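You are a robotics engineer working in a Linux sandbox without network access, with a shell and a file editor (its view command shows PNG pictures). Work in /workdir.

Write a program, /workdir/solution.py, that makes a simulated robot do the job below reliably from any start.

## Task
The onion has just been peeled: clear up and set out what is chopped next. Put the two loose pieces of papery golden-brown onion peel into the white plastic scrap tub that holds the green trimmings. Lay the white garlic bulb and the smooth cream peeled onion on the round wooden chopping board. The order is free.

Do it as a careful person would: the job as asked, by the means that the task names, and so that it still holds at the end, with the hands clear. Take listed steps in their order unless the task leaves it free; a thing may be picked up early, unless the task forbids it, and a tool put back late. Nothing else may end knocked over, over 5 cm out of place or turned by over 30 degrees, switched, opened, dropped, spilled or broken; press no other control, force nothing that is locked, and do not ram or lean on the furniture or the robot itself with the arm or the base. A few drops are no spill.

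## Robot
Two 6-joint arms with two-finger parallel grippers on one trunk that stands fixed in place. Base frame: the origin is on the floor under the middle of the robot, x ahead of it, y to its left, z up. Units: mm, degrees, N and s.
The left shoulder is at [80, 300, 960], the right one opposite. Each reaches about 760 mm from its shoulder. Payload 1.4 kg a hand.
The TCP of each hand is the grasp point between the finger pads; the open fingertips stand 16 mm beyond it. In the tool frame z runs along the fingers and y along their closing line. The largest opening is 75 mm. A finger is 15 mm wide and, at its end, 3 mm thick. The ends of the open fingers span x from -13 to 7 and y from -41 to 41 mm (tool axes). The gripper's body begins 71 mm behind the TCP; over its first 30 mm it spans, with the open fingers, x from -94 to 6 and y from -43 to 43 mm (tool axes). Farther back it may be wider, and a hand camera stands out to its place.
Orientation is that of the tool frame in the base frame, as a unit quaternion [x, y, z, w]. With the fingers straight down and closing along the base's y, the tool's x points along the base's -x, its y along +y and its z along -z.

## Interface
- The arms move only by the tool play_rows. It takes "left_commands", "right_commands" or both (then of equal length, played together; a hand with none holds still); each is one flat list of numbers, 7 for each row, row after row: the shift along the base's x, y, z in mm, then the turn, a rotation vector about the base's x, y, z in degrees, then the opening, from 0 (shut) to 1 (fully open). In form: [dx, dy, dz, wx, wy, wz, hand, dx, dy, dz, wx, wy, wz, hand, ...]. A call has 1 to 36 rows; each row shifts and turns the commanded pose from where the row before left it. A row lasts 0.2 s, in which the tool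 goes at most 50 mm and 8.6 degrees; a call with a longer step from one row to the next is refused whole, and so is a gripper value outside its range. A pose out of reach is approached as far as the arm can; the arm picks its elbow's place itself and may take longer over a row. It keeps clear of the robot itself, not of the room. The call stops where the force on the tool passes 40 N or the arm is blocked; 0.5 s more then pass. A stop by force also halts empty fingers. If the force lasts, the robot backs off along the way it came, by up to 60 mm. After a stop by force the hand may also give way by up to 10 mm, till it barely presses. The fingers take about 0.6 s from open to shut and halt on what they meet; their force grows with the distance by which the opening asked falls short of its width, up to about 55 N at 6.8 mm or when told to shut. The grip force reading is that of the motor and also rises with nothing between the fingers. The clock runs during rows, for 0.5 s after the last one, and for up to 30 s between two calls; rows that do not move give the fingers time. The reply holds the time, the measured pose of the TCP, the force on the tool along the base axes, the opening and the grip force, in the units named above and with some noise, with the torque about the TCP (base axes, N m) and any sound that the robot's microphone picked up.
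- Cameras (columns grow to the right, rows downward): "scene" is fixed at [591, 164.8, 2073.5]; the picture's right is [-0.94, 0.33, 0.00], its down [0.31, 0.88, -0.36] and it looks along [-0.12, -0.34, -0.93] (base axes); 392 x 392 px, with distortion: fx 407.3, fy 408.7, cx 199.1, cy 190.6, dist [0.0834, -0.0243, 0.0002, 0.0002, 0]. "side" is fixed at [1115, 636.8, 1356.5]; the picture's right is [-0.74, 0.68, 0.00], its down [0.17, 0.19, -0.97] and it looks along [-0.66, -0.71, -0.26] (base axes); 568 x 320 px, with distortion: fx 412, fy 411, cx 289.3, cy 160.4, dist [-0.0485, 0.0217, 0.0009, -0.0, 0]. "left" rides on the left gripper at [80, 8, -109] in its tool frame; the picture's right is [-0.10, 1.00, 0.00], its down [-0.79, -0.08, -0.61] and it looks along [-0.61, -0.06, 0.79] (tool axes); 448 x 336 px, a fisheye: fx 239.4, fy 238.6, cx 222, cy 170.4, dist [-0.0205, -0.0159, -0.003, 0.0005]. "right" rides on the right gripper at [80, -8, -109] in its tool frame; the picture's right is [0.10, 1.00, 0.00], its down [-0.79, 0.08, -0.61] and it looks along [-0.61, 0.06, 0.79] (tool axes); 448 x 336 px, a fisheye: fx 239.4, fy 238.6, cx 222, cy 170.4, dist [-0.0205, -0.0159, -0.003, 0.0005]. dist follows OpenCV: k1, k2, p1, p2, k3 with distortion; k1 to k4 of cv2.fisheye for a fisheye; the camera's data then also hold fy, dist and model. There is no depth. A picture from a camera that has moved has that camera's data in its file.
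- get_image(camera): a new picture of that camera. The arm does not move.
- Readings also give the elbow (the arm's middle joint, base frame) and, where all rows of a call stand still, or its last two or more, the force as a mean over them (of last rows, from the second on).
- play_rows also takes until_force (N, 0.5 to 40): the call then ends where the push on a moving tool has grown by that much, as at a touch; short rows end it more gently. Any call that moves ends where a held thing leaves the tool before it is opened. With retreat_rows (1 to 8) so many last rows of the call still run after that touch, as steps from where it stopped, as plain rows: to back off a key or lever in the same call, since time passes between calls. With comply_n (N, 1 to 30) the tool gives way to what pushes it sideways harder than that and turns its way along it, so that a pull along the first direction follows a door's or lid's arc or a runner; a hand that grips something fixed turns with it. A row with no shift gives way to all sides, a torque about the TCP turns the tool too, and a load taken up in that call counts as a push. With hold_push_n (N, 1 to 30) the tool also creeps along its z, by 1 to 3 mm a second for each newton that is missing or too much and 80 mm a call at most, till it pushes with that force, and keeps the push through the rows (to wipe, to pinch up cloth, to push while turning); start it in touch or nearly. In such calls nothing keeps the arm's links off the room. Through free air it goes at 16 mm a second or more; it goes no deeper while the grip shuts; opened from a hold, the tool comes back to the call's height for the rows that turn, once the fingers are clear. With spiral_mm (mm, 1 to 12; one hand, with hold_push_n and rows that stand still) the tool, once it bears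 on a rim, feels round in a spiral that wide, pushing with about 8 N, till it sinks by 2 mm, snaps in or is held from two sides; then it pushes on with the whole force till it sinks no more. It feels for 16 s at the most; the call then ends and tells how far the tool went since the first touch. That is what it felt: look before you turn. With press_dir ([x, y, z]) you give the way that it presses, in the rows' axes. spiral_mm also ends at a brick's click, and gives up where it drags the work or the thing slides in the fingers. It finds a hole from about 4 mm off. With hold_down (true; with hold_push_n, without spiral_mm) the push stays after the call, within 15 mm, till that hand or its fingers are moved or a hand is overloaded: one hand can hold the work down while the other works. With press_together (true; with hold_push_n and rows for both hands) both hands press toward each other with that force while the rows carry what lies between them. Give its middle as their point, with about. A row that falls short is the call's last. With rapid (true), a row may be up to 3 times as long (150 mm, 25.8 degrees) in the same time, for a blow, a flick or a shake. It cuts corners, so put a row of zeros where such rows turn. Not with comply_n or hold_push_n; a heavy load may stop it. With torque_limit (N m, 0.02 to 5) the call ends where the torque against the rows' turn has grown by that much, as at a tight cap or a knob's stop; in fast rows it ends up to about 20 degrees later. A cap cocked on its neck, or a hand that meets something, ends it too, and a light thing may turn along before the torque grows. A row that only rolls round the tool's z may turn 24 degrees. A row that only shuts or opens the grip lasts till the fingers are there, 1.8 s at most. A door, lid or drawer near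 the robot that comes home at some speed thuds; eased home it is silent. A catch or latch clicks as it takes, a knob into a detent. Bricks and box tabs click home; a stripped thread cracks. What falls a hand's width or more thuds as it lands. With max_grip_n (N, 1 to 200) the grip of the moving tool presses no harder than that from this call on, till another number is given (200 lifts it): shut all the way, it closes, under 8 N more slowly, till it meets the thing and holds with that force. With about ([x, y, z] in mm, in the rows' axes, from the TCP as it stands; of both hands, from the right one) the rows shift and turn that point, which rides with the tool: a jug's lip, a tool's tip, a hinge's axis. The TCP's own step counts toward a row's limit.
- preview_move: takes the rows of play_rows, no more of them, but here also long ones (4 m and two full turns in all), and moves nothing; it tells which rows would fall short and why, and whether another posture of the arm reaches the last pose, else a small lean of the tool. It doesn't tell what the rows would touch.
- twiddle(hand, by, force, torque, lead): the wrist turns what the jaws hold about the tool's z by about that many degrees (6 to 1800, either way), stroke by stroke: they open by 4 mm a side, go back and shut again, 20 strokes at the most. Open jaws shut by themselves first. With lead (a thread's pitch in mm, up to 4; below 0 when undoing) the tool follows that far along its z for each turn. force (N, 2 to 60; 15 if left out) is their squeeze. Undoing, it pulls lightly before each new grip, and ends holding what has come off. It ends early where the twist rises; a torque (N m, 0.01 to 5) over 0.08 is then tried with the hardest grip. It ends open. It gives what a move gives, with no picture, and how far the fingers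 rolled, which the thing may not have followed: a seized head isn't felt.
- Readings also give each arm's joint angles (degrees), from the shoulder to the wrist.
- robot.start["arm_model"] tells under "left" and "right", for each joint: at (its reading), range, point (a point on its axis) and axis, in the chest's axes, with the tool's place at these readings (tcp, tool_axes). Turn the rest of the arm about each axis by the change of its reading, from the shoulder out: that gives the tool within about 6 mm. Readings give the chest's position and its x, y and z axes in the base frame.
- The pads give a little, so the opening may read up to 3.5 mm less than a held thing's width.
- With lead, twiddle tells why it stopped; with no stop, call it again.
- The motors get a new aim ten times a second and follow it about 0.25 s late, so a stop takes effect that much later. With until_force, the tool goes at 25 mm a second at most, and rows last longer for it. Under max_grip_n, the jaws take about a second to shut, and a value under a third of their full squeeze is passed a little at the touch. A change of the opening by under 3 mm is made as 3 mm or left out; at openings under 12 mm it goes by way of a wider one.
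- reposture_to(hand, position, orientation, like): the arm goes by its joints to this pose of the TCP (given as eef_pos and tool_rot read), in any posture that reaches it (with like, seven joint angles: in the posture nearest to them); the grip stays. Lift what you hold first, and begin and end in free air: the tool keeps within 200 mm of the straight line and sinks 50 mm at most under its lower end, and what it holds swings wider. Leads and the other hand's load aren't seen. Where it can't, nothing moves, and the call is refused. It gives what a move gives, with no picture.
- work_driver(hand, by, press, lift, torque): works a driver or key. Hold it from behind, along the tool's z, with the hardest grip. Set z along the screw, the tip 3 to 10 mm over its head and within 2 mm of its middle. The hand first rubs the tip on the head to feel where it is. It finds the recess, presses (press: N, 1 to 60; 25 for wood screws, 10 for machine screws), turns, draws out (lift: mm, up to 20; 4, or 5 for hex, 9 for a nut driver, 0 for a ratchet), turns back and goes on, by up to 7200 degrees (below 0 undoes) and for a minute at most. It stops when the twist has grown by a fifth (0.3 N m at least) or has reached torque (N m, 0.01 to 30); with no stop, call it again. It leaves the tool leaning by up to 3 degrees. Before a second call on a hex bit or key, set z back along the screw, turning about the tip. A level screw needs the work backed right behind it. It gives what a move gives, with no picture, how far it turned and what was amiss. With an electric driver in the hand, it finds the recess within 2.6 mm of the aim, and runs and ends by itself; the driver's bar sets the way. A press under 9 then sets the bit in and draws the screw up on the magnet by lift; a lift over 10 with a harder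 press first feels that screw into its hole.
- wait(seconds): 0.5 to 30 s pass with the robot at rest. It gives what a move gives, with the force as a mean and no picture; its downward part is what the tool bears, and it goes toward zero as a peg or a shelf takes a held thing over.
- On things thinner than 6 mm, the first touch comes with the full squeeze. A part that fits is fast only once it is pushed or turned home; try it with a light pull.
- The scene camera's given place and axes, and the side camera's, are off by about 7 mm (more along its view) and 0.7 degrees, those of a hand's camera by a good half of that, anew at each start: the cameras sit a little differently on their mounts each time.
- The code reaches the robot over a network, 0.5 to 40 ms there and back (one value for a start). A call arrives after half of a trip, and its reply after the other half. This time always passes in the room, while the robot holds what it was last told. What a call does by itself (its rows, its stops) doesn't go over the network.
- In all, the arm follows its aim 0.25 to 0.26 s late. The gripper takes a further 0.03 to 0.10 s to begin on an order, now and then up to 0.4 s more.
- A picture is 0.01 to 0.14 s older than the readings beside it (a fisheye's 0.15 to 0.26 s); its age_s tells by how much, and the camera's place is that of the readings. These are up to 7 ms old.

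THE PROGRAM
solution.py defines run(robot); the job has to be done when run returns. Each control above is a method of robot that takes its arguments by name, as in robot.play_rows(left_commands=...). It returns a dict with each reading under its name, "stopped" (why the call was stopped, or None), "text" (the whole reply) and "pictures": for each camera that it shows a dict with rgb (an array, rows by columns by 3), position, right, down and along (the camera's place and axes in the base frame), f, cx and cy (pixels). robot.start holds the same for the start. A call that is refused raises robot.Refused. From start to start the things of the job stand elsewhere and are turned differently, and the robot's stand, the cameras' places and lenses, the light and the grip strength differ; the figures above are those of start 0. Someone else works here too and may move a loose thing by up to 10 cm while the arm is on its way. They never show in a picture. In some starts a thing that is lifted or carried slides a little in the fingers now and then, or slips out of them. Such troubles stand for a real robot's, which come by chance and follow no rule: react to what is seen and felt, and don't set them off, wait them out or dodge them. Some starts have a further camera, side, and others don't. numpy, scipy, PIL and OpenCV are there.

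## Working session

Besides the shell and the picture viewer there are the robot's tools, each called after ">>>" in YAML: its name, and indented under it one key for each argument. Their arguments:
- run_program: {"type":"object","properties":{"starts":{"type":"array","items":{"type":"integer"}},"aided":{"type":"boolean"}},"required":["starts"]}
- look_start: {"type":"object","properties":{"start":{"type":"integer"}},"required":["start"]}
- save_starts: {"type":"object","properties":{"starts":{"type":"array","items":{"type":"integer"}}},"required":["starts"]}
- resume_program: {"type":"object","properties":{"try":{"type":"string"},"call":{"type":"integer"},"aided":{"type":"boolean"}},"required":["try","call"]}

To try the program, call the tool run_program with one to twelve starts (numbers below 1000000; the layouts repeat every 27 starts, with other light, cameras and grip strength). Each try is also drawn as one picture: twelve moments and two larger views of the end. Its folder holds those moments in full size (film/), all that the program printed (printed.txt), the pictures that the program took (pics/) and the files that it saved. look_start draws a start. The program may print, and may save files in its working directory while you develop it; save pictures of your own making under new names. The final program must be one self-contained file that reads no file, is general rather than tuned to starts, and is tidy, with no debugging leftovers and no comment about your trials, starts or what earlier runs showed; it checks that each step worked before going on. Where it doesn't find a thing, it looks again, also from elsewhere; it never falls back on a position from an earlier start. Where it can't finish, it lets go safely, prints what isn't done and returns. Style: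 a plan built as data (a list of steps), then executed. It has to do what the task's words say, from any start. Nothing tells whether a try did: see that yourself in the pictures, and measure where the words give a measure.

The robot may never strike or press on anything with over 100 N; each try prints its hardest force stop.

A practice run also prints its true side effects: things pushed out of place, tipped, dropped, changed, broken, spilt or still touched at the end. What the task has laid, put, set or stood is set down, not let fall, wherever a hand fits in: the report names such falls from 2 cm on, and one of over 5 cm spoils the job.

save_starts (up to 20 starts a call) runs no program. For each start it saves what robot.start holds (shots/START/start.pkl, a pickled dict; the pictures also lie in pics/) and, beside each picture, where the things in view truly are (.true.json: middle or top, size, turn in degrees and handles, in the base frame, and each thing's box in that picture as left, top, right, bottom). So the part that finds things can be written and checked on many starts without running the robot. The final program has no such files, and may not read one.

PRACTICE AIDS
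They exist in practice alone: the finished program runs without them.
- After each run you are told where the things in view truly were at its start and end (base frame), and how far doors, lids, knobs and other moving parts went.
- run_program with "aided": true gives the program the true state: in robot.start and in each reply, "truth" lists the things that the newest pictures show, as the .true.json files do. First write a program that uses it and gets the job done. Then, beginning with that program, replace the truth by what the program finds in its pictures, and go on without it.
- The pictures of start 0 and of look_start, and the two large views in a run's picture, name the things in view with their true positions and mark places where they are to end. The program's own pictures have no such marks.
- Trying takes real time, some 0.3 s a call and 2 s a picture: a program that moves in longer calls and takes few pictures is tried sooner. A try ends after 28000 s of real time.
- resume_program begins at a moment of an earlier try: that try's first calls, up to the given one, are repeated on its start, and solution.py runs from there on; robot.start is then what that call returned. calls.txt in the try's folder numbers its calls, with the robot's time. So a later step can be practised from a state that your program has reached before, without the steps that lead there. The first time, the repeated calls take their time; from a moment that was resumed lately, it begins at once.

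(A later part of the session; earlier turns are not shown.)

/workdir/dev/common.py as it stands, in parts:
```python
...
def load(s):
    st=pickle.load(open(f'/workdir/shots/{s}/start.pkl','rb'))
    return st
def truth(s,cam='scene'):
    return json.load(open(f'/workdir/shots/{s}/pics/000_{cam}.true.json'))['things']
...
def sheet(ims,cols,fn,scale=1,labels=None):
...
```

View /tmp/a.png

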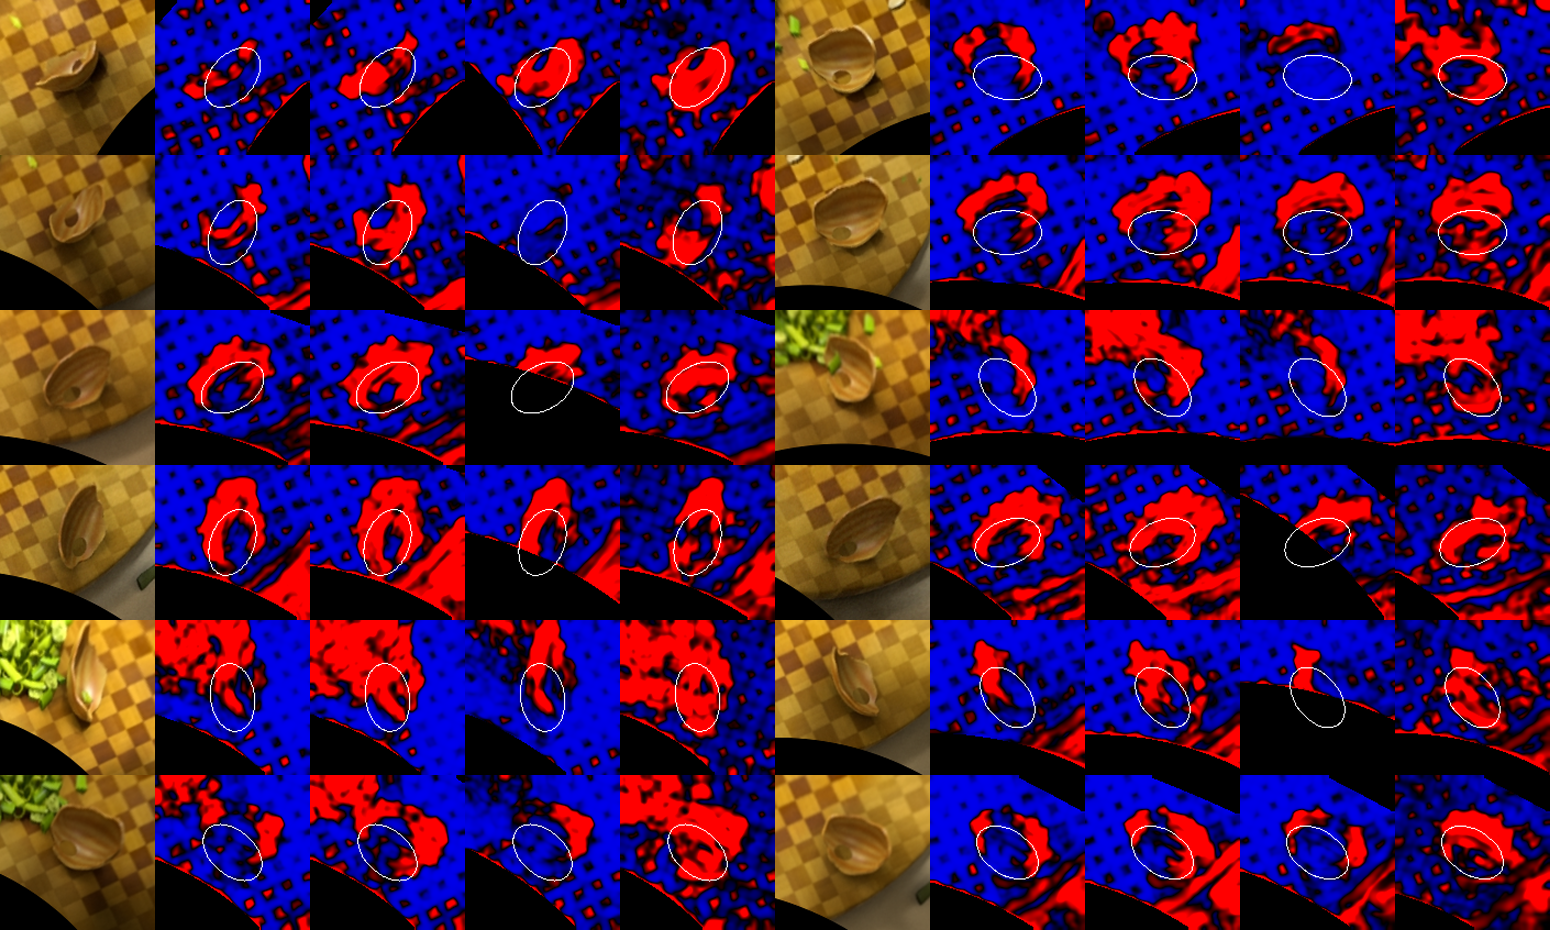

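```bash
cd /workdir; ls; ls dev runs; cat dev/common.py dev/kin.py dev/vis.py
```

```text
dev
pics
runs
shots
solution.py
start0
dev:
collect.py
common.py
explore1.py
explore2.py
kin.py
peel.py
peel2.py
t_fft.py
t_geo.py
t_lat.py
t_p1.py
t_p2.py
t_reach.py
t_reg.py
t_reg2.py
t_st.py
t_top.py
vis.py

runs:
003_start1
004_start1
005_start0
005_start11
005_start12
005_start15
005_start18
005_start2
005_start21
005_start25
005_start3
005_start4
005_start6
005_start9
import pickle, json, glob, numpy as np, cv2
def load(s):
    st=pickle.load(open(f'/workdir/shots/{s}/start.pkl','rb'))
    return st
def truth(s,cam='scene'):
    return json.load(open(f'/workdir/shots/{s}/pics/000_{cam}.true.json'))['things']
def pics(st):
    return st['pictures'] if 'pictures' in st else st
def sheet(ims,cols,fn,scale=1,labels=None):
    h=max(i.shape[0] for i in ims); w=max(i.shape[1] for i in ims)
    rows=(len(ims)+cols-1)//cols
    H,W=int(h*scale),int(w*scale)
    out=np.zeros((rows*H,cols*W,3),np.uint8)
    for k,i in enumerate(ims):
        j=cv2.resize(i,None,fx=scale,fy=scale,interpolation=cv2.INTER_CUBIC if scale>1 else cv2.INTER_AREA)[:H,:W].copy()
        if labels is not None: cv2.putText(j,str(labels[k]),(4,16),0,0.55,(0,255,255),2)
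        r,c=divmod(k,cols); out[r*H:r*H+j.shape[0],c*W:c*W+j.shape[1]]=j
    cv2.imwrite(fn,out[...,::-1])
def project(p,X):
    X=np.asarray(X,float); sh=X.shape[:-1]
    R=np.array([p['right'],p['down'],p['along']]); c=(X.reshape(-1,3)-p['position'])@R.T
    d=np.asarray(p['dist'])
    if p['model']=='fisheye':
        r=np.hypot(c[:,0],c[:,1])+1e-9; th=np.arctan2(r,c[:,2]); t2=th*th
        td=th*(1+d[0]*t2+d[1]*t2**2+d[2]*t2**3+d[3]*t2**4)
        x=c[:,0]/r*td; y=c[:,1]/r*td
    else:
        x=c[:,0]/c[:,2]; y=c[:,1]/c[:,2]; r2=x*x+y*y; k=1+d[0]*r2+d[1]*r2*r2+d[4]*r2**3
        x,y=x*k+2*d[2]*x*y+d[3]*(r2+2*x*x), y*k+d[2]*(r2+2*y*y)+2*d[3]*x*y
    return np.stack([x*p['f']+p['cx'],y*p['fy']+p['cy']],-1).reshape(sh+(2,))
def ortho(p,c,half,z,res):
    n=int(2*half/res); a=(np.arange(n)-(n-1)/2)*res
    X=np.stack(np.broadcast_arrays(c[0]-a[:,None],c[1]-a[None,:],z),-1)
    uv=project(p,X).astype(np.float32)
    return cv2.remap(p['rgb'],uv[...,0],uv[...,1],cv2.INTER_CUBIC)
import numpy as np
from scipy.spatial.transform import Rotation as Ro
SIDE={'left':1,'right':-1}
def joints(hand,p,R):
    """p (...,3), R (...,3,3) -> joints (...,5): shoulder, elbow, pitch, side, roll ; stretch"""
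    w=p+R@np.array([-44.3,0,-166.0])-np.array([60,300*SIDE[hand],960.])
    phi=np.arctan2(w[...,1],w[...,0]); z0=np.zeros_like(phi)
    u=np.stack([np.cos(phi),np.sin(phi),z0],-1); n=np.stack([-np.sin(phi),np.cos(phi),z0],-1)
    zt=R[...,2]; zu=(zt*u).sum(-1); zn=(zt*n).sum(-1)
    pitch=np.arctan2(zu,zt[...,2])%(2*np.pi)
    r=np.hypot(w[...,0],w[...,1])-20-74.1*np.sin(pitch); h=w[...,2]-74.1*np.cos(pitch)
    d=np.hypot(r,h); L1,L2=264.0,252.2
    bend=np.arccos(np.clip((d*d-L1*L1-L2*L2)/(2*L1*L2),-1,1))
    sh=np.arctan2(r,h)-np.arctan2(L2*np.sin(bend),L1+L2*np.cos(bend))
    el=bend+np.radians(13.76)
    a=np.cross(zt,n); a/=np.linalg.norm(a,axis=-1,keepdims=True)
    roll=np.arctan2((R[...,1]*a).sum(-1),-(R[...,0]*a).sum(-1))
    return np.degrees(np.stack([phi,sh,el,pitch-sh-el,np.arcsin(zn),roll],-1)),d
def orient(yaw,tilt=0,lean=0):
    """yaw: heading of the hand (tool -x) ; tilt outward about the closing line; lean about heading"""
    D=np.diag([-1.,1,-1])
    e=np.stack(np.broadcast_arrays(yaw,-np.asarray(tilt),lean),-1).astype(float)
    return Ro.from_euler('ZYX',e.reshape(-1,3),degrees=True).as_matrix().reshape(e.shape[:-1]+(3,3))@D
def ok(hand,p,R,m=0):
    q,d=joints(hand,p,R)
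    return (d<510-m)&(abs(q[...,3])<88-m)&(abs(q[...,5])<118-m)&(q[...,2]<175)&(abs(q[...,4])<80)
import itertools
import cv2
import numpy as np
from scipy.optimize import least_squares
from scipy.spatial.transform import Rotation as Ro
BOARD_Z=940.; BOARD_R=228.; COUNTER_Z=910.
def turn(v): return Ro.from_rotvec(v,degrees=True).as_matrix()
def blur(a,s): return cv2.GaussianBlur(np.asarray(a,np.float32),(0,0),s)
class View:
    def __init__(s,pic,position=None,axes=None):
        s.pic=pic; s.rgb=pic['rgb']
        s.position=np.array(pic['position'],float) if position is None else position
        s.axes=np.array([pic['right'],pic['down'],pic['along']],float) if axes is None else axes
        s.K=np.array([[pic['f'],0,pic['cx']],[0,pic.get('fy',pic['f']),pic['cy']],[0,0,1.]])
        s.dist=np.array(pic.get('dist',np.zeros(5)),float); s.fisheye=pic.get('model')=='fisheye'
    def moved(s,shift,rot=(0,0,0)): return View(s.pic,s.position+shift,s.axes@turn(rot).T)
    def project(s,X):
        c=(np.asarray(X,float)-s.position)@s.axes.T; x,y,z=c[...,0],c[...,1],c[...,2]; d=s.dist
        if s.fisheye:
            r=np.hypot(x,y)+1e-9; t=np.minimum(np.arctan2(r,z),1.4); t2=t*t
            k=t*(1+t2*(d[0]+t2*(d[1]+t2*(d[2]+t2*d[3]))))/r; x,y=x*k,y*k
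        else:
            z=np.maximum(z,1.); x,y=x/z,y/z; r2=x*x+y*y; q=np.minimum(r2,1.); k=1+q*(d[0]+q*(d[1]+q*d[4]))
            x,y=x*k+2*d[2]*x*y+d[3]*(r2+2*x*x),y*k+d[2]*(r2+2*y*y)+2*d[3]*x*y
        return np.stack([x*s.K[0,0]+s.K[0,2],y*s.K[1,1]+s.K[1,2]],-1)
    def rays(s,uv):
        uv=np.asarray(uv,float); f=cv2.fisheye.undistortPoints if s.fisheye else cv2.undistortPoints
        n=f(uv.reshape(-1,1,2).copy(),s.K,s.dist).reshape(uv.shape)
        d=np.concatenate([n,np.ones_like(n[...,:1])],-1)@s.axes
        return d/np.linalg.norm(d,axis=-1,keepdims=True)
    def on_plane(s,uv,z):
        d=s.rays(uv); return s.position+d*((z-s.position[2])/np.minimum(d[...,2:],-1e-3))
    def sample(s,X,image=None):
        uv=s.project(X).astype(np.float32)
        return cv2.remap(s.rgb.astype(np.float32) if image is None else image,uv,None,cv2.INTER_LINEAR)
def grid(c,half,step,z):
    a=np.arange(-half,half+step/2,step)
    return np.stack(np.broadcast_arrays(c[0]-a[:,None],c[1]-a[None,:],float(z)),-1)
def wood(im):
    r,g,b=np.moveaxis(im.astype(np.float32),-1,0)
    return (r-b>0.5*r)&(r>1.04*g)&(r>45)
def find_board(v):
    X=grid((600,150),700,2,BOARD_Z); im=v.sample(X); r,g,b=np.moveaxis(im,-1,0)
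    m=cv2.morphologyEx(((np.maximum(r,g)-b>0.55*np.maximum(r,g))&(r>45)).astype(np.uint8),cv2.MORPH_OPEN,np.ones((5,5)))
    c=max(cv2.findContours(m,0,1)[0],key=cv2.contourArea)[:,0]; P=X[c[:,1],c[:,0],:2]
    f=least_squares(lambda q:np.hypot(*(P-q).T)-BOARD_R+1,P.mean(0),loss='soft_l1',f_scale=2).x
    return least_squares(lambda q:np.hypot(*(P-q).T)-BOARD_R+1,f,loss='cauchy',f_scale=2).x
def pattern(im,step):
    w=cv2.erode(wood(im).astype(np.uint8),np.ones((3,3))).astype(np.float32)
    g=np.log(im[...,0]+im[...,1]+10); sm=lambda a,s:blur(a*w,s/step)/(blur(w,s/step)+1e-3)
    h=sm(g,1.8)-sm(g,11)
    return h/np.sqrt(sm(h*h,14)+0.02**2)*w,w
def classes(im):
    r,g,b=np.moveaxis(im,-1,0); top=np.maximum(r,g)+1
    sat=np.clip(((top-b)/top-0.42)*5,0,1); green=np.clip((g-r)/top*10+0.5,0,1)*sat
    return np.stack([sat-green,green],-1).astype(np.float32)
class BoardMap:
    def __init__(s,v):
        s.view=v; s.centre=find_board(v)
        s.X=grid(s.centre,260,2,BOARD_Z); s.im=v.sample(s.X); s.pat,s.w=pattern(s.im,2)
        s.on=np.hypot(*np.moveaxis(s.X[...,:2]-s.centre,-1,0))<BOARD_R-4; s.pat*=s.on
    def refine(s,v,prior):
        for it in range(3):
            pat,w=pattern(v.sample(s.X),2); P=[];Q=[]
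            near=np.hypot(*np.moveaxis(s.X[...,:2]-v.position[:2],-1,0))<4.5*(v.position[2]-BOARD_Z)
            good=cv2.blur(w*s.w*s.on*near,(21,21))
            for i,j in itertools.product(range(20,242,11),repeat=2):
                if good[i,j]<0.7: continue
                c=cv2.matchTemplate(s.pat[i-15:i+16,j-15:j+16],pat[i-10:i+11,j-10:j+11],cv2.TM_CCOEFF_NORMED)
                a,b=np.unravel_index(c.argmax(),c.shape)
                if c[a,b]<0.6 or min(a,b)<1 or max(a,b)>9: continue
                d=[a-5+(c[a-1,b]-c[a+1,b])/(2*(c[a-1,b]-2*c[a,b]+c[a+1,b])),b-5+(c[a,b-1]-c[a,b+1])/(2*(c[a,b-1]-2*c[a,b]+c[a,b+1]))]
                P.append(s.X[i,j]); Q.append(s.X[i,j]-[2*d[0],2*d[1],0])
            if len(P)<6: return None,0,0
            uv=v.project(np.array(P)); Q=np.array(Q)
            def res(x):
                m=v.moved(x[:3],x[3:]); return np.r_[(m.on_plane(uv,BOARD_Z)-Q)[:,:2].ravel(),(m.position-prior.position)/30]
            f=least_squares(res,np.zeros(6),loss='cauchy',f_scale=1.0); v=v.moved(f.x[:3],f.x[3:])
        e=np.hypot(*f.fun[:-3].reshape(-1,2).T)
        return v,int((e<2).sum()),np.median(e)
    def likeness(s,v):
        im=v.sample(s.X); w=cv2.erode((wood(im)&wood(s.im)&s.on).astype(np.uint8),np.ones((3,3))).astype(np.float32)
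        out=[]
        for f in (lambda a:np.log(a[...,0]+10),lambda a:np.log((a[...,0]+10)/(a[...,1]+10))):
            a,b=[blur(f(i)*w,1.2)/(blur(w,1.2)+1e-3)-blur(f(i)*w,15)/(blur(w,15)+1e-3) for i in (im,s.im)]
            out.append((a*b*w).sum()/np.sqrt((a*a*w).sum()*(b*b*w).sum()+1e-9))
        return np.mean(out)
    def locate(s,v,span=7.5,reach=45,keep=6):
        step=4; n=int(reach/step); X=grid(s.centre,240,step,BOARD_Z)
        ref=s.view.sample(grid(s.centre,240+n*step,step,BOARD_Z))
        def feat(im):
            seen=cv2.erode((im.max(-1)>45).astype(np.uint8),np.ones((3,3)))[...,None]
            return np.dstack([pattern(im,step)[0]*.7,classes(im)-[.5,.15]]).astype(np.float32)*seen
        ref=feat(ref); rgb=v.rgb.astype(np.float32); found=[]
        d=np.hypot(*np.moveaxis(X[...,:2]-v.position[:2],-1,0)); h=v.position[2]-BOARD_Z
        wt=(1/(1+(d/(2*h))**4)).astype(np.float32)[...,None]
        a=np.arange(-span,span+.1,1.5); b=np.arange(-(span//3)*3,span+.1,3)
        for rot in itertools.product(a,a,b):
            m=v.moved(0,rot); f=feat(m.sample(X,rgb))
            c=cv2.matchTemplate(ref,f*wt,cv2.TM_CCORR)/np.sqrt((f*f*wt).sum()*(wt[...,0]*(f[...,1]!=0)).sum()+1)
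            i,j=np.unravel_index(c.argmax(),c.shape); found.append((c[i,j],rot,(step*(n-i),step*(n-j),0)))
        found.sort(reverse=True); best=(0,None)
        for sc,rot,shift in found[:keep]:
            m,cnt,e=s.refine(v.moved(shift,rot),v)
            if m is None: continue
            l=s.likeness(m)
            if l>best[0]: best=(l,m,cnt,e,sc)
        return best
```

```bash
cd /workdir; cat dev/collect.py dev/explore2.py dev/peel.py dev/peel2.py dev/t_reach.py
```

```text
import pickle
def view_pose(h,P,zmin=1025,dist=190):
    S=np.array([60,300*SIDE[h]]); v=P[:2]-S; rp=np.linalg.norm(v); az=np.degrees(np.arctan2(v[1],v[0]))
    r,z,t=[a.ravel() for a in np.meshgrid(np.arange(220,620,10.),np.arange(zmin,1130,10.),np.arange(0,50,2.5))]
    th=np.radians(t); rc=r-80*np.cos(th)-109*np.sin(th); zc=z+109*np.cos(th)-80*np.sin(th)
    ray=np.degrees(np.arctan2(rp-rc,zc-P[2])); above=37.6+t-ray; d=np.hypot(rp-rc,zc-P[2])
    good=ok(h,np.stack([60+r,S[1]+0*r,z],-1),orient(0,t),3)&(above>16)&(above<26)
    cost=np.where(good,np.maximum(ray,30)+0.15*abs(d-dist)+0.05*t,1e9); k=cost.argmin()
    return S,az,r[k],z[k],t[k],rc[k],ray[k],d[k]
def run(robot):
    np.set_printoptions(precision=1,suppress=True,linewidth=200)
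    st=robot.start; log=[]
    cmd={h:[np.array(st[h+'_eef_pos']),Ro.from_quat(st[h+'_tool_rot']).as_matrix()] for h in SIDE}; last={}
    def move(h,p,R,g=1.0,step=30):
        p=np.array(p,float); p0,R0=cmd[h]; w=Ro.from_matrix(R@R0.T).as_rotvec(degrees=True)
        n=int(max(1,np.ceil(np.linalg.norm(p-p0)/step),np.ceil(np.linalg.norm(w)/6)))
        rows=[*((p-p0)/n),*(w/n),g]*n+[0,0,0,0,0,0,g]*1
        r=robot.play_rows(**{h+'_commands':[float(a) for a in rows]}); cmd[h]=[p,R]; last[h]=r
        if r['stopped']: print(r['stopped'])
    def snap(c,tag):
        r=robot.get_image(camera=c); r['arm']=last.get(c); log.append((tag,c,r)); return r
    def park(h):
        s=SIDE[h]; move(h,[60+250*np.cos(.5),s*(300+250*np.sin(.5)),1060],orient(s*28.6,20))
    for h in SIDE:
        p=cmd[h][0].copy(); p[2]=max(p[2],1015); move(h,p,cmd[h][1]); park(h)
    r=snap('scene','clear'); th=r['truth']
    get=lambda n:[np.array(t['centre']) for t in th if t['name']==n]
    near=lambda P:'left' if P[1]>0 else 'right'
    b=get('round chopping board')[0]
    jobs=[('survey',b+[-90,-40,25],260,45)]+[('peel%d'%i,c,180,40) for i,c in enumerate(get('onion peel'))]+[('garlic',get('garlic bulb')[0],190,35),('onion',get('peeled onion')[0],190,35),('tub',get('scrap tub')[0]+[0,0,20],220,35)]
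    jobs=[(near(j[1]),)+j for j in jobs]; jobs.append(('right' if near(jobs[0][2])=='left' else 'left','other',b+[-120,0,15],300,0))
    for arm in SIDE:
        for h,tag,P,dist,base in jobs:
            if h!=arm: continue
            S,az,r,z,t,rc,ray,d=view_pose(h,P,1050 if tag in('tub','other') else 1025,dist); print(h,tag,round(az),r,z,t,'ray %.0f d %.0f'%(ray,d))
            for k in ((-1,0,1) if base else (0,)):
                a=az+k*np.degrees(base/rc); move(h,[*(S+r*np.array([np.cos(np.radians(a)),np.sin(np.radians(a))])),z],orient(a,t)); snap(h,tag)
        park(arm)
    snap('scene','end')
    pickle.dump((st,log),open('log.pkl','wb'))
import pickle
def run(robot):
    np.set_printoptions(precision=1,suppress=True,linewidth=200)
    st=robot.start; log=[]
    cmd={h:[np.array(st[h+'_eef_pos']),Ro.from_quat(st[h+'_tool_rot']).as_matrix()] for h in SIDE}
    fix={h:[np.zeros(3),np.eye(3)] for h in SIDE}; last={}; op={h:1.0 for h in SIDE}
    def move(h,p,R,g=None,step=30,quiet=True,**kw):
        g=op[h] if g is None else g; op[h]=g
        p=np.array(p,float); p0,R0=cmd[h]; w=Ro.from_matrix(R@R0.T).as_rotvec(degrees=True)
        n=int(max(1,np.ceil(np.linalg.norm(p-p0)/step),np.ceil(np.linalg.norm(w)/6)))
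        rows=[*((p-p0)/n),*(w/n),g]*n+[0,0,0,0,0,0,g]*1
        r=robot.play_rows(**{h+'_commands':[float(a) for a in rows]},**kw); cmd[h]=[p,R]; last[h]=r
        if r['stopped'] or not quiet: print(h,'stopped',r['stopped'],'w',r[h+'_width'],'gf',r[h+'_gripper_force'],r[h+'_contact_force'],r['text'] if r['stopped'] else '')
        return r
    def pose(h):
        r=last[h]; return np.array(r[h+'_eef_pos'])+fix[h][0],fix[h][1]@Ro.from_quat(r[h+'_tool_rot']).as_matrix()
    def go(h,p,R,n=0,**kw):
        p=np.array(p,float); move(h,p-fix[h][0],fix[h][1].T@R,**kw)
        for i in range(n):
            e=p-pose(h)[0]; print('   resid',e)
            if np.abs(e).max()<1.2: break
            move(h,cmd[h][0]+e*0.8,cmd[h][1])
        if n: print('   final',p-pose(h)[0],last[h][h+'_contact_force'])
    def snap(c,tag):
        r=robot.get_image(camera=c); r['arm']=last.get(c); log.append((tag,c,r)); return r
    def look(h,tag,span=1.5):
        r=snap(h,tag); v=View(r['pictures'][h]); lp=np.array(last[h][h+'_eef_pos'])
        g=View(v.pic,lp+fix[h][0]+fix[h][1]@(v.position-lp),v.axes@fix[h][1].T)
        f=M.locate(g,span,12 if span<2 else 40)
        if f[1] is None: print('   no reg'); return r
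        m=f[1]; Rf=m.axes.T@v.axes; pf=m.position+Rf@(lp-v.position)-lp
        print('  look',tag,'like %.2f n %d'%(f[0],f[2]),pf,Ro.from_matrix(Rf).as_rotvec(degrees=True))
        if f[2]>20: fix[h]=[pf,Rf]
        r['reg']=(m.position,m.axes); return r
    def tell(r,n):
        for t in r['truth']:
            if t['name']==n: print('     truth',n,t['centre'],t['yaw'],t['tilt'])
    for h in SIDE:
        p=cmd[h][0].copy(); p[2]=1010; r=move(h,p,orient(0,0))
    for h in SIDE:
        s=SIDE[h]; move(h,[60+280*np.cos(.9),s*(300+280*np.sin(.9)),1080],orient(s*50,25))
    r=snap('scene','clear'); th=r['truth']
    get=lambda n:[t for t in th if t['name']==n]
    sc=View(r['pictures']['scene']); b=np.array(get('round chopping board')[0]['centre'])
    sc=sc.moved(np.r_[b[:2]-find_board(sc),0]); M=BoardMap(sc)
    h='left'; S=np.array([60,300.])
    go(h,[480,350,1080],orient(0,40)); look(h,'first',7.5)
    for g in (0.75,0.5,0.25,0.0,1.0):
        move(h,*cmd[h],g=g); move(h,*cmd[h],quiet=False); snap(h,'open%.2f'%g)
    for t,dz,F,back in [(get('onion peel')[1],0,4,0),(get('onion peel')[0],0,4,0),(get('peeled onion')[0],0,10,0),(get('garlic bulb')[0],0,10,0)]:
        c=np.array(t['centre']); v=c[:2]-S; rr=np.linalg.norm(v); az=np.degrees(np.arctan2(v[1],v[0])); n=t['name']
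        yaw=az; tilt=35 if rr>480 else 22
        if 'peel' in n.split():
            d=(t['yaw']-az+90)%180-90; yaw=az+np.clip(d,-35,35); z=960
        else: z=c[2]+2
        if 'garlic' in n: yaw=-10; tilt=20
        R=orient(yaw,tilt); p=np.r_[c[:2],z]+R[:,0]*[4,4,0]; print(n,c,t['yaw'],'yaw',yaw,'tilt',tilt,joints(h,p,R))
        u=np.r_[v/rr,0]; side=np.array([-u[1],u[0],0])
        for k in (-1,1,0):
            go(h,p+[0,0,100]-u*50+side*35*k,orient(az,35)); look(h,'stereo '+n)
        go(h,p+[0,0,50]-u*10,R); look(h,'hover '+n)
        go(h,p+[0,0,10],R,2,step=12); look(h,'low '+n)
        go(h,p,R,3,step=6); r=look(h,'at '+n); tell(r,n)
        move(h,*cmd[h],g=0.0,max_grip_n=F,quiet=False); move(h,*cmd[h],quiet=False); r=look(h,'shut '+n); tell(r,n)
        go(h,p+[0,0,45],R,step=10,quiet=False); r=look(h,'lift '+n); tell(r,n)
        if 'side' in st['pictures']: snap('side','lift')
        go(h,p+[0,0,2],R,2,step=8,quiet=False); r=snap(h,'down'); tell(r,n)
        move(h,*cmd[h],g=1.0,quiet=False); go(h,p+[0,0,70]-u*20,R,step=12); r=snap(h,'after'); tell(r,n)
    pickle.dump((st,log),open('log.pkl','wb'))
from vis import *
def relief(views,centre,half,floor):
    """3-D points of what stands above the floor, from each view in turn"""
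    def prep(v):
        g=np.log(blur(v.rgb,0.7)+10); return g-0.85*blur(g,5)
    B=[prep(v) for v in views]; zs=floor+np.arange(-4,45,2.); out=[]
    for i,ref in enumerate(views):
        box=ref.project(grid(centre,half,half/2,floor+12)).reshape(-1,2)
        lo=np.maximum(box.min(0),0).astype(int); hi=np.minimum(box.max(0),[ref.rgb.shape[1],175]).astype(int)
        uv=np.stack(np.meshgrid(np.arange(lo[0],hi[0]),np.arange(lo[1],hi[1])),-1); cut=(slice(lo[1],hi[1]),slice(lo[0],hi[0]))
        d=ref.rays(uv); d=(d/np.minimum(d[...,2:],-1e-3)); C=[]
        for z in zs:
            X=ref.position+d*(z-ref.position[2])
            e=[blur(np.minimum(np.abs(v.sample(X,b)-B[i][cut])@np.array([1,1,.3],np.float32),0.25),1.6) for v,b in zip(views,B) if v is not ref]
            C.append(0.5*np.mean(e,0)+0.5*np.min(e,0))
        C=np.array(C); k=C.argmin(0); flat=C[1:4].min(0)
        X=ref.position+d*(zs[k]-ref.position[2])[...,None]
        out.append((X,C.min(0),flat,ref.rgb[cut]))
    return out
from vis import *
def seen(v,X):
    uv=v.project(X); h,w=v.rgb.shape[:2]
    return (uv[...,0]>2)&(uv[...,0]<w-3)&(uv[...,1]>2)&(uv[...,1]<(135 if v.fisheye else h-3))
def discord(a,b,X,step=1.,soft=(0.9,0.9),win=2.0):
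    """log-odds that two views do not show the same flat surface"""
    w=(seen(a,X)&seen(b,X)).astype(np.float32); G=[]
    for v,s in zip((a,b),soft):
        g=np.log(blur(v.sample(X),s/step)+12)
        G.append(np.stack([cv2.Sobel(g,-1,1,0),cv2.Sobel(g,-1,0,1)],-1)/(8*step)*np.array([1,1,.5])[:,None])
    w=cv2.erode(w,np.ones((5,5)))
    diff=blur(((G[0]-G[1])**2).sum((-1,-2)),win/step); tot=blur((G[0]**2+G[1]**2).sum((-1,-2)),win/step)
    return diff,tot,w
from common import *
from kin import *
def hand_points(w):
    P=[]
    for z,x0,th in [(16,-5,3),(8,-12,4),(-2,-21,6),(-12,-30,8),(-25,-43,13),(-38,-55,18),(-52,-94,23),(-68,-94,23)]:
        for x in np.linspace(x0,7,max(2,int((7-x0)/10)+1)):
            for s in(-1,1):
                P+= [(x,s*w/2,z),(x,s*(w/2+th),z)]
    for x in np.linspace(-94,6,8):
        for y in np.linspace(-43,43,7): P.append((x,y,-71))
    for x in np.linspace(-15,80,8): P.append((x,0,-115))
    for dx in(-14,14):
        for y in(-22,22):
            for dz in (-14,10): P.append((86+dx,y,-116+dz))
    return np.array(P,float)
H=hand_points(52)
for tilt in (0,10,20,25,30,35,40,45,50):
    Q=H@orient(0,tilt).T; best=None
    for off in range(-15,26,5):
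        for z in range(1020,925,-2):
            W=Q+[off,0,z]; rr=np.hypot(W[:,0],W[:,1]); rin=48+(W[:,2]-912)/83*11
            if ((W[:,2]<999)&(rr>rin-5)&(rr<72)).any(): break
        if best is None or z+2<best[0]: best=(z+2,off)
    print('tilt',tilt,best)
for s in range(27):
    T=truth(s); tub=[t for t in T if 'tub' in t['name']][0]['centre']; line=f'{s:2d} tub r '+' '.join('%d'%np.hypot(tub[0]-60,tub[1]-300*k) for k in(1,-1))
    for t in T:
        if t['name']!='onion peel': continue
        line+=' | %s'%('B' if t['tilt'] else 'G')
        for h in SIDE:
            yaw,tilt=np.meshgrid(np.arange(-180,180,3.),np.arange(0,43,3.)); R=orient(yaw,tilt); p=np.r_[t['centre'][:2],960]+R[...,0]*[4,4,0]
            o=ok(h,p,R,3); d=abs((yaw-t['yaw']+90)%180-90)
            line+=' %s:%s'%(h[0],'%2d'%d[o].min() if o.any() else '--')
    print(line)
```

```bash
cd /workdir; cat dev/t_reg2.py dev/t_p1.py dev/t_p2.py; ls pics start0 start0/pics runs/005_start0; python3 -c "
import sys; sys.path.insert(0,'dev')
from common import *
for t in truth(0): print(t)
"
```

```text
from common import *
from vis import *
import time,sys,os
cv2.setNumThreads(1)
np.set_printoptions(precision=1,suppress=True,linewidth=200)
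for d in sys.argv[1:]:
    st,log=pickle.load(open(d+'/log.pkl','rb'))
    sc=View(log[0][2]['pictures']['scene']); T=log[0][2]['truth']; b=[t['centre'] for t in T if 'board' in t['name']][0]
    sc=sc.moved(np.r_[b[:2]-find_board(sc),0]); M=BoardMap(sc); out={}; s=d+'\n'
    for t,c,r in log[1:]:
        if c=='scene': continue
        v=View(r['pictures'][c]); f=M.locate(v); m=f[1]
        tcp=lambda v:v.position+np.array([0,-2.7,135.4])@v.axes
        out.setdefault(t,[]).append((c,v,m,f,r['arm']))
        if len(out[t])==2 or t=='other':
            s+=f'  {c[0]} {t}: none' if m is None else '  %s %s %.2f %d '%(c[0],t,f[0],f[2])+str(Ro.from_matrix(m.axes.T@v.axes).as_rotvec(degrees=True))+str(tcp(m)-tcp(v))
            s+='\n'
    pickle.dump((sc,T,out),open(d+'/reg.pkl','wb')); open(d+'/reg.txt','w').write(s)
from common import *
from peel import *
import sys
ims=[]
for d in sorted(glob.glob('../runs/005_*')):
    sc,T,out=pickle.load(open(d+'/reg.pkl','rb'))
    for i,t in enumerate([t for t in T if t['name']=='onion peel']):
        if (t['tilt']>0)!=(sys.argv[1]=='B'): continue
        V=[o[2] for o in out['peel%d'%i]]; c=np.array(t['centre']); R=relief(V,c,70,940)
        G=grid(c,50,0.5,950); top=np.zeros((201,201,3),np.uint8)
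        for X,best,flat,rgb in R:
            m=(flat>1.6*best+0.012)&(X[...,2]>944)&(rgb[...,0]>rgb[...,1])
            P=X[m]; ij=np.round((c[:2]-P[:,:2])*2+100).astype(int); col=cv2.applyColorMap(np.clip((P[:,2]-940)/35*255,0,255).astype(np.uint8)[:,None],cv2.COLORMAP_TURBO)[:,0,::-1]
            for (a,b),k in zip(ij,col): cv2.circle(top,(int(b),int(a)),1,tuple(int(x) for x in k),-1)
        cv2.ellipse(top,(100,100),(62,41),-90-t['yaw'],0,360,(255,255,255),1)
        ims+=[sc.sample(G).astype(np.uint8),V[1].sample(G).astype(np.uint8),top]
sheet(ims,9,'/tmp/%s.png'%sys.argv[1],0.9)
from common import *
from peel2 import *
import sys
ims=[]
for d in sorted(glob.glob('../runs/005_*')):
    sc,T,out=pickle.load(open(d+'/reg.pkl','rb'))
    for i,t in enumerate([t for t in T if t['name']=='onion peel']):
        if not t['tilt']>0: continue
        V=[o[2] for o in out['peel%d'%i]]; c=np.array(t['centre'])
        X=grid(c,70,1,940); ims.append(V[1].sample(X).astype(np.uint8))
        for a,b,soft in [(V[0],V[1],(.9,.9)),(V[0],V[2],(.9,.9)),(V[1],out['survey'][1][2],(1.2,.9)),(V[1],sc,(2.2,1.0))]:
            diff,tot,w=discord(a,b,X,1,soft); L=(diff-0.3*tot)/(tot+0.012**2)*w
            im=np.stack([np.clip(L*500,0,255),0*L,np.clip(-L*800,0,255)],-1).astype(np.uint8)
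            cv2.ellipse(im,(70,70),(31,20),-90-t['yaw'],0,360,(255,255,255),1); ims.append(im)
sheet(ims,10,'/tmp/a.png',1.1)
pics:

runs/005_start0:
calls.txt
film
film.png
log.pkl
pics
printed.txt
reg.pkl
reg.txt
solution.py

start0:
pics

start0/pics:
000_left.json
000_left.png
000_right.json
000_right.png
000_scene.json
000_scene.png
000_side.json
000_side.png
{'name': 'onion peel', 'centre': [453.0, -6.0, 950.0], 'size': [62.0, 41.0, 21.0], 'yaw': 140.0, 'tilt': 36, 'foot_top_z': [922.0, 977.0], 'box': [208, 266, 229, 282]}
{'name': 'scrap tub', 'centre': [439.0, -497.0, 952.0], 'size': [128.0, 125.0, 85.0], 'yaw': -108.0, 'tilt': 0, 'foot_top_z': [910.0, 995.0], 'box': [148, 99, 191, 144]}
{'name': 'onion peel', 'centre': [570.0, -79.0, 951.0], 'size': [62.0, 41.0, 21.0], 'yaw': -90.0, 'tilt': 0, 'foot_top_z': [940.0, 961.0], 'box': [162, 251, 179, 272]}
{'name': 'garlic bulb', 'centre': [370.0, 210.0, 936.0], 'size': [56.0, 56.0, 51.0], 'yaw': -90.0, 'tilt': 0, 'foot_top_z': [910.0, 961.0], 'box': [267, 332, 288, 356]}
{'name': 'round chopping board', 'centre': [586.0, 50.0, 925.0], 'size': [457.0, 457.0, 30.0], 'yaw': -155.0, 'tilt': 0, 'foot_top_z': [910.0, 940.0], 'box': [93, 228, 266, 394]}
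{'name': 'peeled onion', 'centre': [462.0, -232.0, 936.0], 'size': [58.0, 61.0, 57.0], 'yaw': -89.0, 'tilt': 21, 'foot_top_z': [895.0, 978.0], 'box': [180, 193, 200, 213]}
{'name': 'silicone spatula', 'centre': [425.0, 350.0, 916.0], 'size': [226.0, 54.0, 13.0], 'yaw': 70.0, 'tilt': 0, 'foot_top_z': [910.0, 923.0], 'handles': [[411.0, 311.0, 917.0]], 'box': [273, 358, 281, 394]}
{'name': 'green onion trimming', 'centre': [423.0, -491.0, 916.0], 'size': [32.0, 12.0, 5.0], 'yaw': -13.0, 'tilt': 0, 'foot_top_z': [914.0, 919.0], 'box': [171, 128, 181, 132]}
{'name': 'green onion trimming', 'centre': [434.0, -475.0, 916.0], 'size': [32.0, 12.0, 5.0], 'yaw': -28.0, 'tilt': 0, 'foot_top_z': [914.0, 919.0]}
{'name': 'green onion trimming', 'centre': [429.0, -516.0, 916.0], 'size': [32.0, 12.0, 5.0], 'yaw': -23.0, 'tilt': 0, 'foot_top_z': [914.0, 919.0], 'box': [167, 122, 178, 126]}
{'name': 'green onion trimming', 'centre': [466.0, -500.0, 916.0], 'size': [32.0, 12.0, 5.0], 'yaw': -98.0, 'tilt': 0, 'foot_top_z': [914.0, 919.0], 'box': [161, 126, 166, 136]}
{'name': 'salt shaker', 'centre': [550.0, 435.0, 954.0], 'size': [42.0, 42.0, 88.0], 'yaw': -90.0, 'tilt': 0, 'foot_top_z': [910.0, 998.0]}
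{'name': 'dishwasher power button', 'centre': [342.0, 160.0, 771.0], 'handles': [[340.0, 160.0, 771.0]], 'moves': 'slides', 'axis': [1.0, 0.0, 0.0], 'now': -0.0, 'shut_open': [0.0, 2.0]}
{'name': 'dishwasher program dial', 'centre': [333.0, 100.0, 777.0], 'handles': [[330.0, 100.0, 777.0]], 'moves': 'turns', 'axis': [1.0, 0.0, 0.0], 'pivot': [344.0, 100.0, 777.0], 'now': 0.0, 'shut_open': [0.0, 240.0]}
{'name': 'hob front left knob', 'centre': [490.0, 565.0, 930.0], 'handles': [[490.0, 565.0, 933.0]], 'moves': 'turns', 'axis': [0.0, 0.0, -1.0], 'pivot': [490.0, 565.0, 916.0], 'now': 0.0, 'shut_open': [0.0, 160.0]}
{'name': 'green onion trimming', 'centre': [410.0, -144.0, 912.0], 'size': [36.0, 12.0, 5.0], 'yaw': -55.0, 'tilt': 0, 'foot_top_z': [910.0, 915.0], 'box': [210, 222, 223, 231]}
```

View /workdir/start0/pics/000_scene.png

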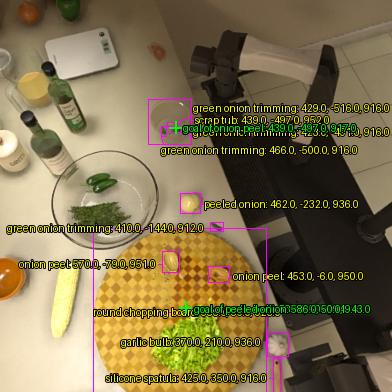

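```bash
cd /workdir/dev; cat > t_show.py <<'E'
from common import *
from vis import *
import sys
ims=[];lab=[]
for s in (0,3,9,15):
    sc,T,out=pickle.load(open(f'../runs/005_start{s}/reg.pkl','rb'))
    for tag in ('peel0','peel1','tub'):
        ims.append(out[tag][1][1].rgb); lab.append(f'{s} {tag}')
sheet(ims,3,'/tmp/a.png',1,lab)
E
python3 t_show.py
```

```text
(no output)
```

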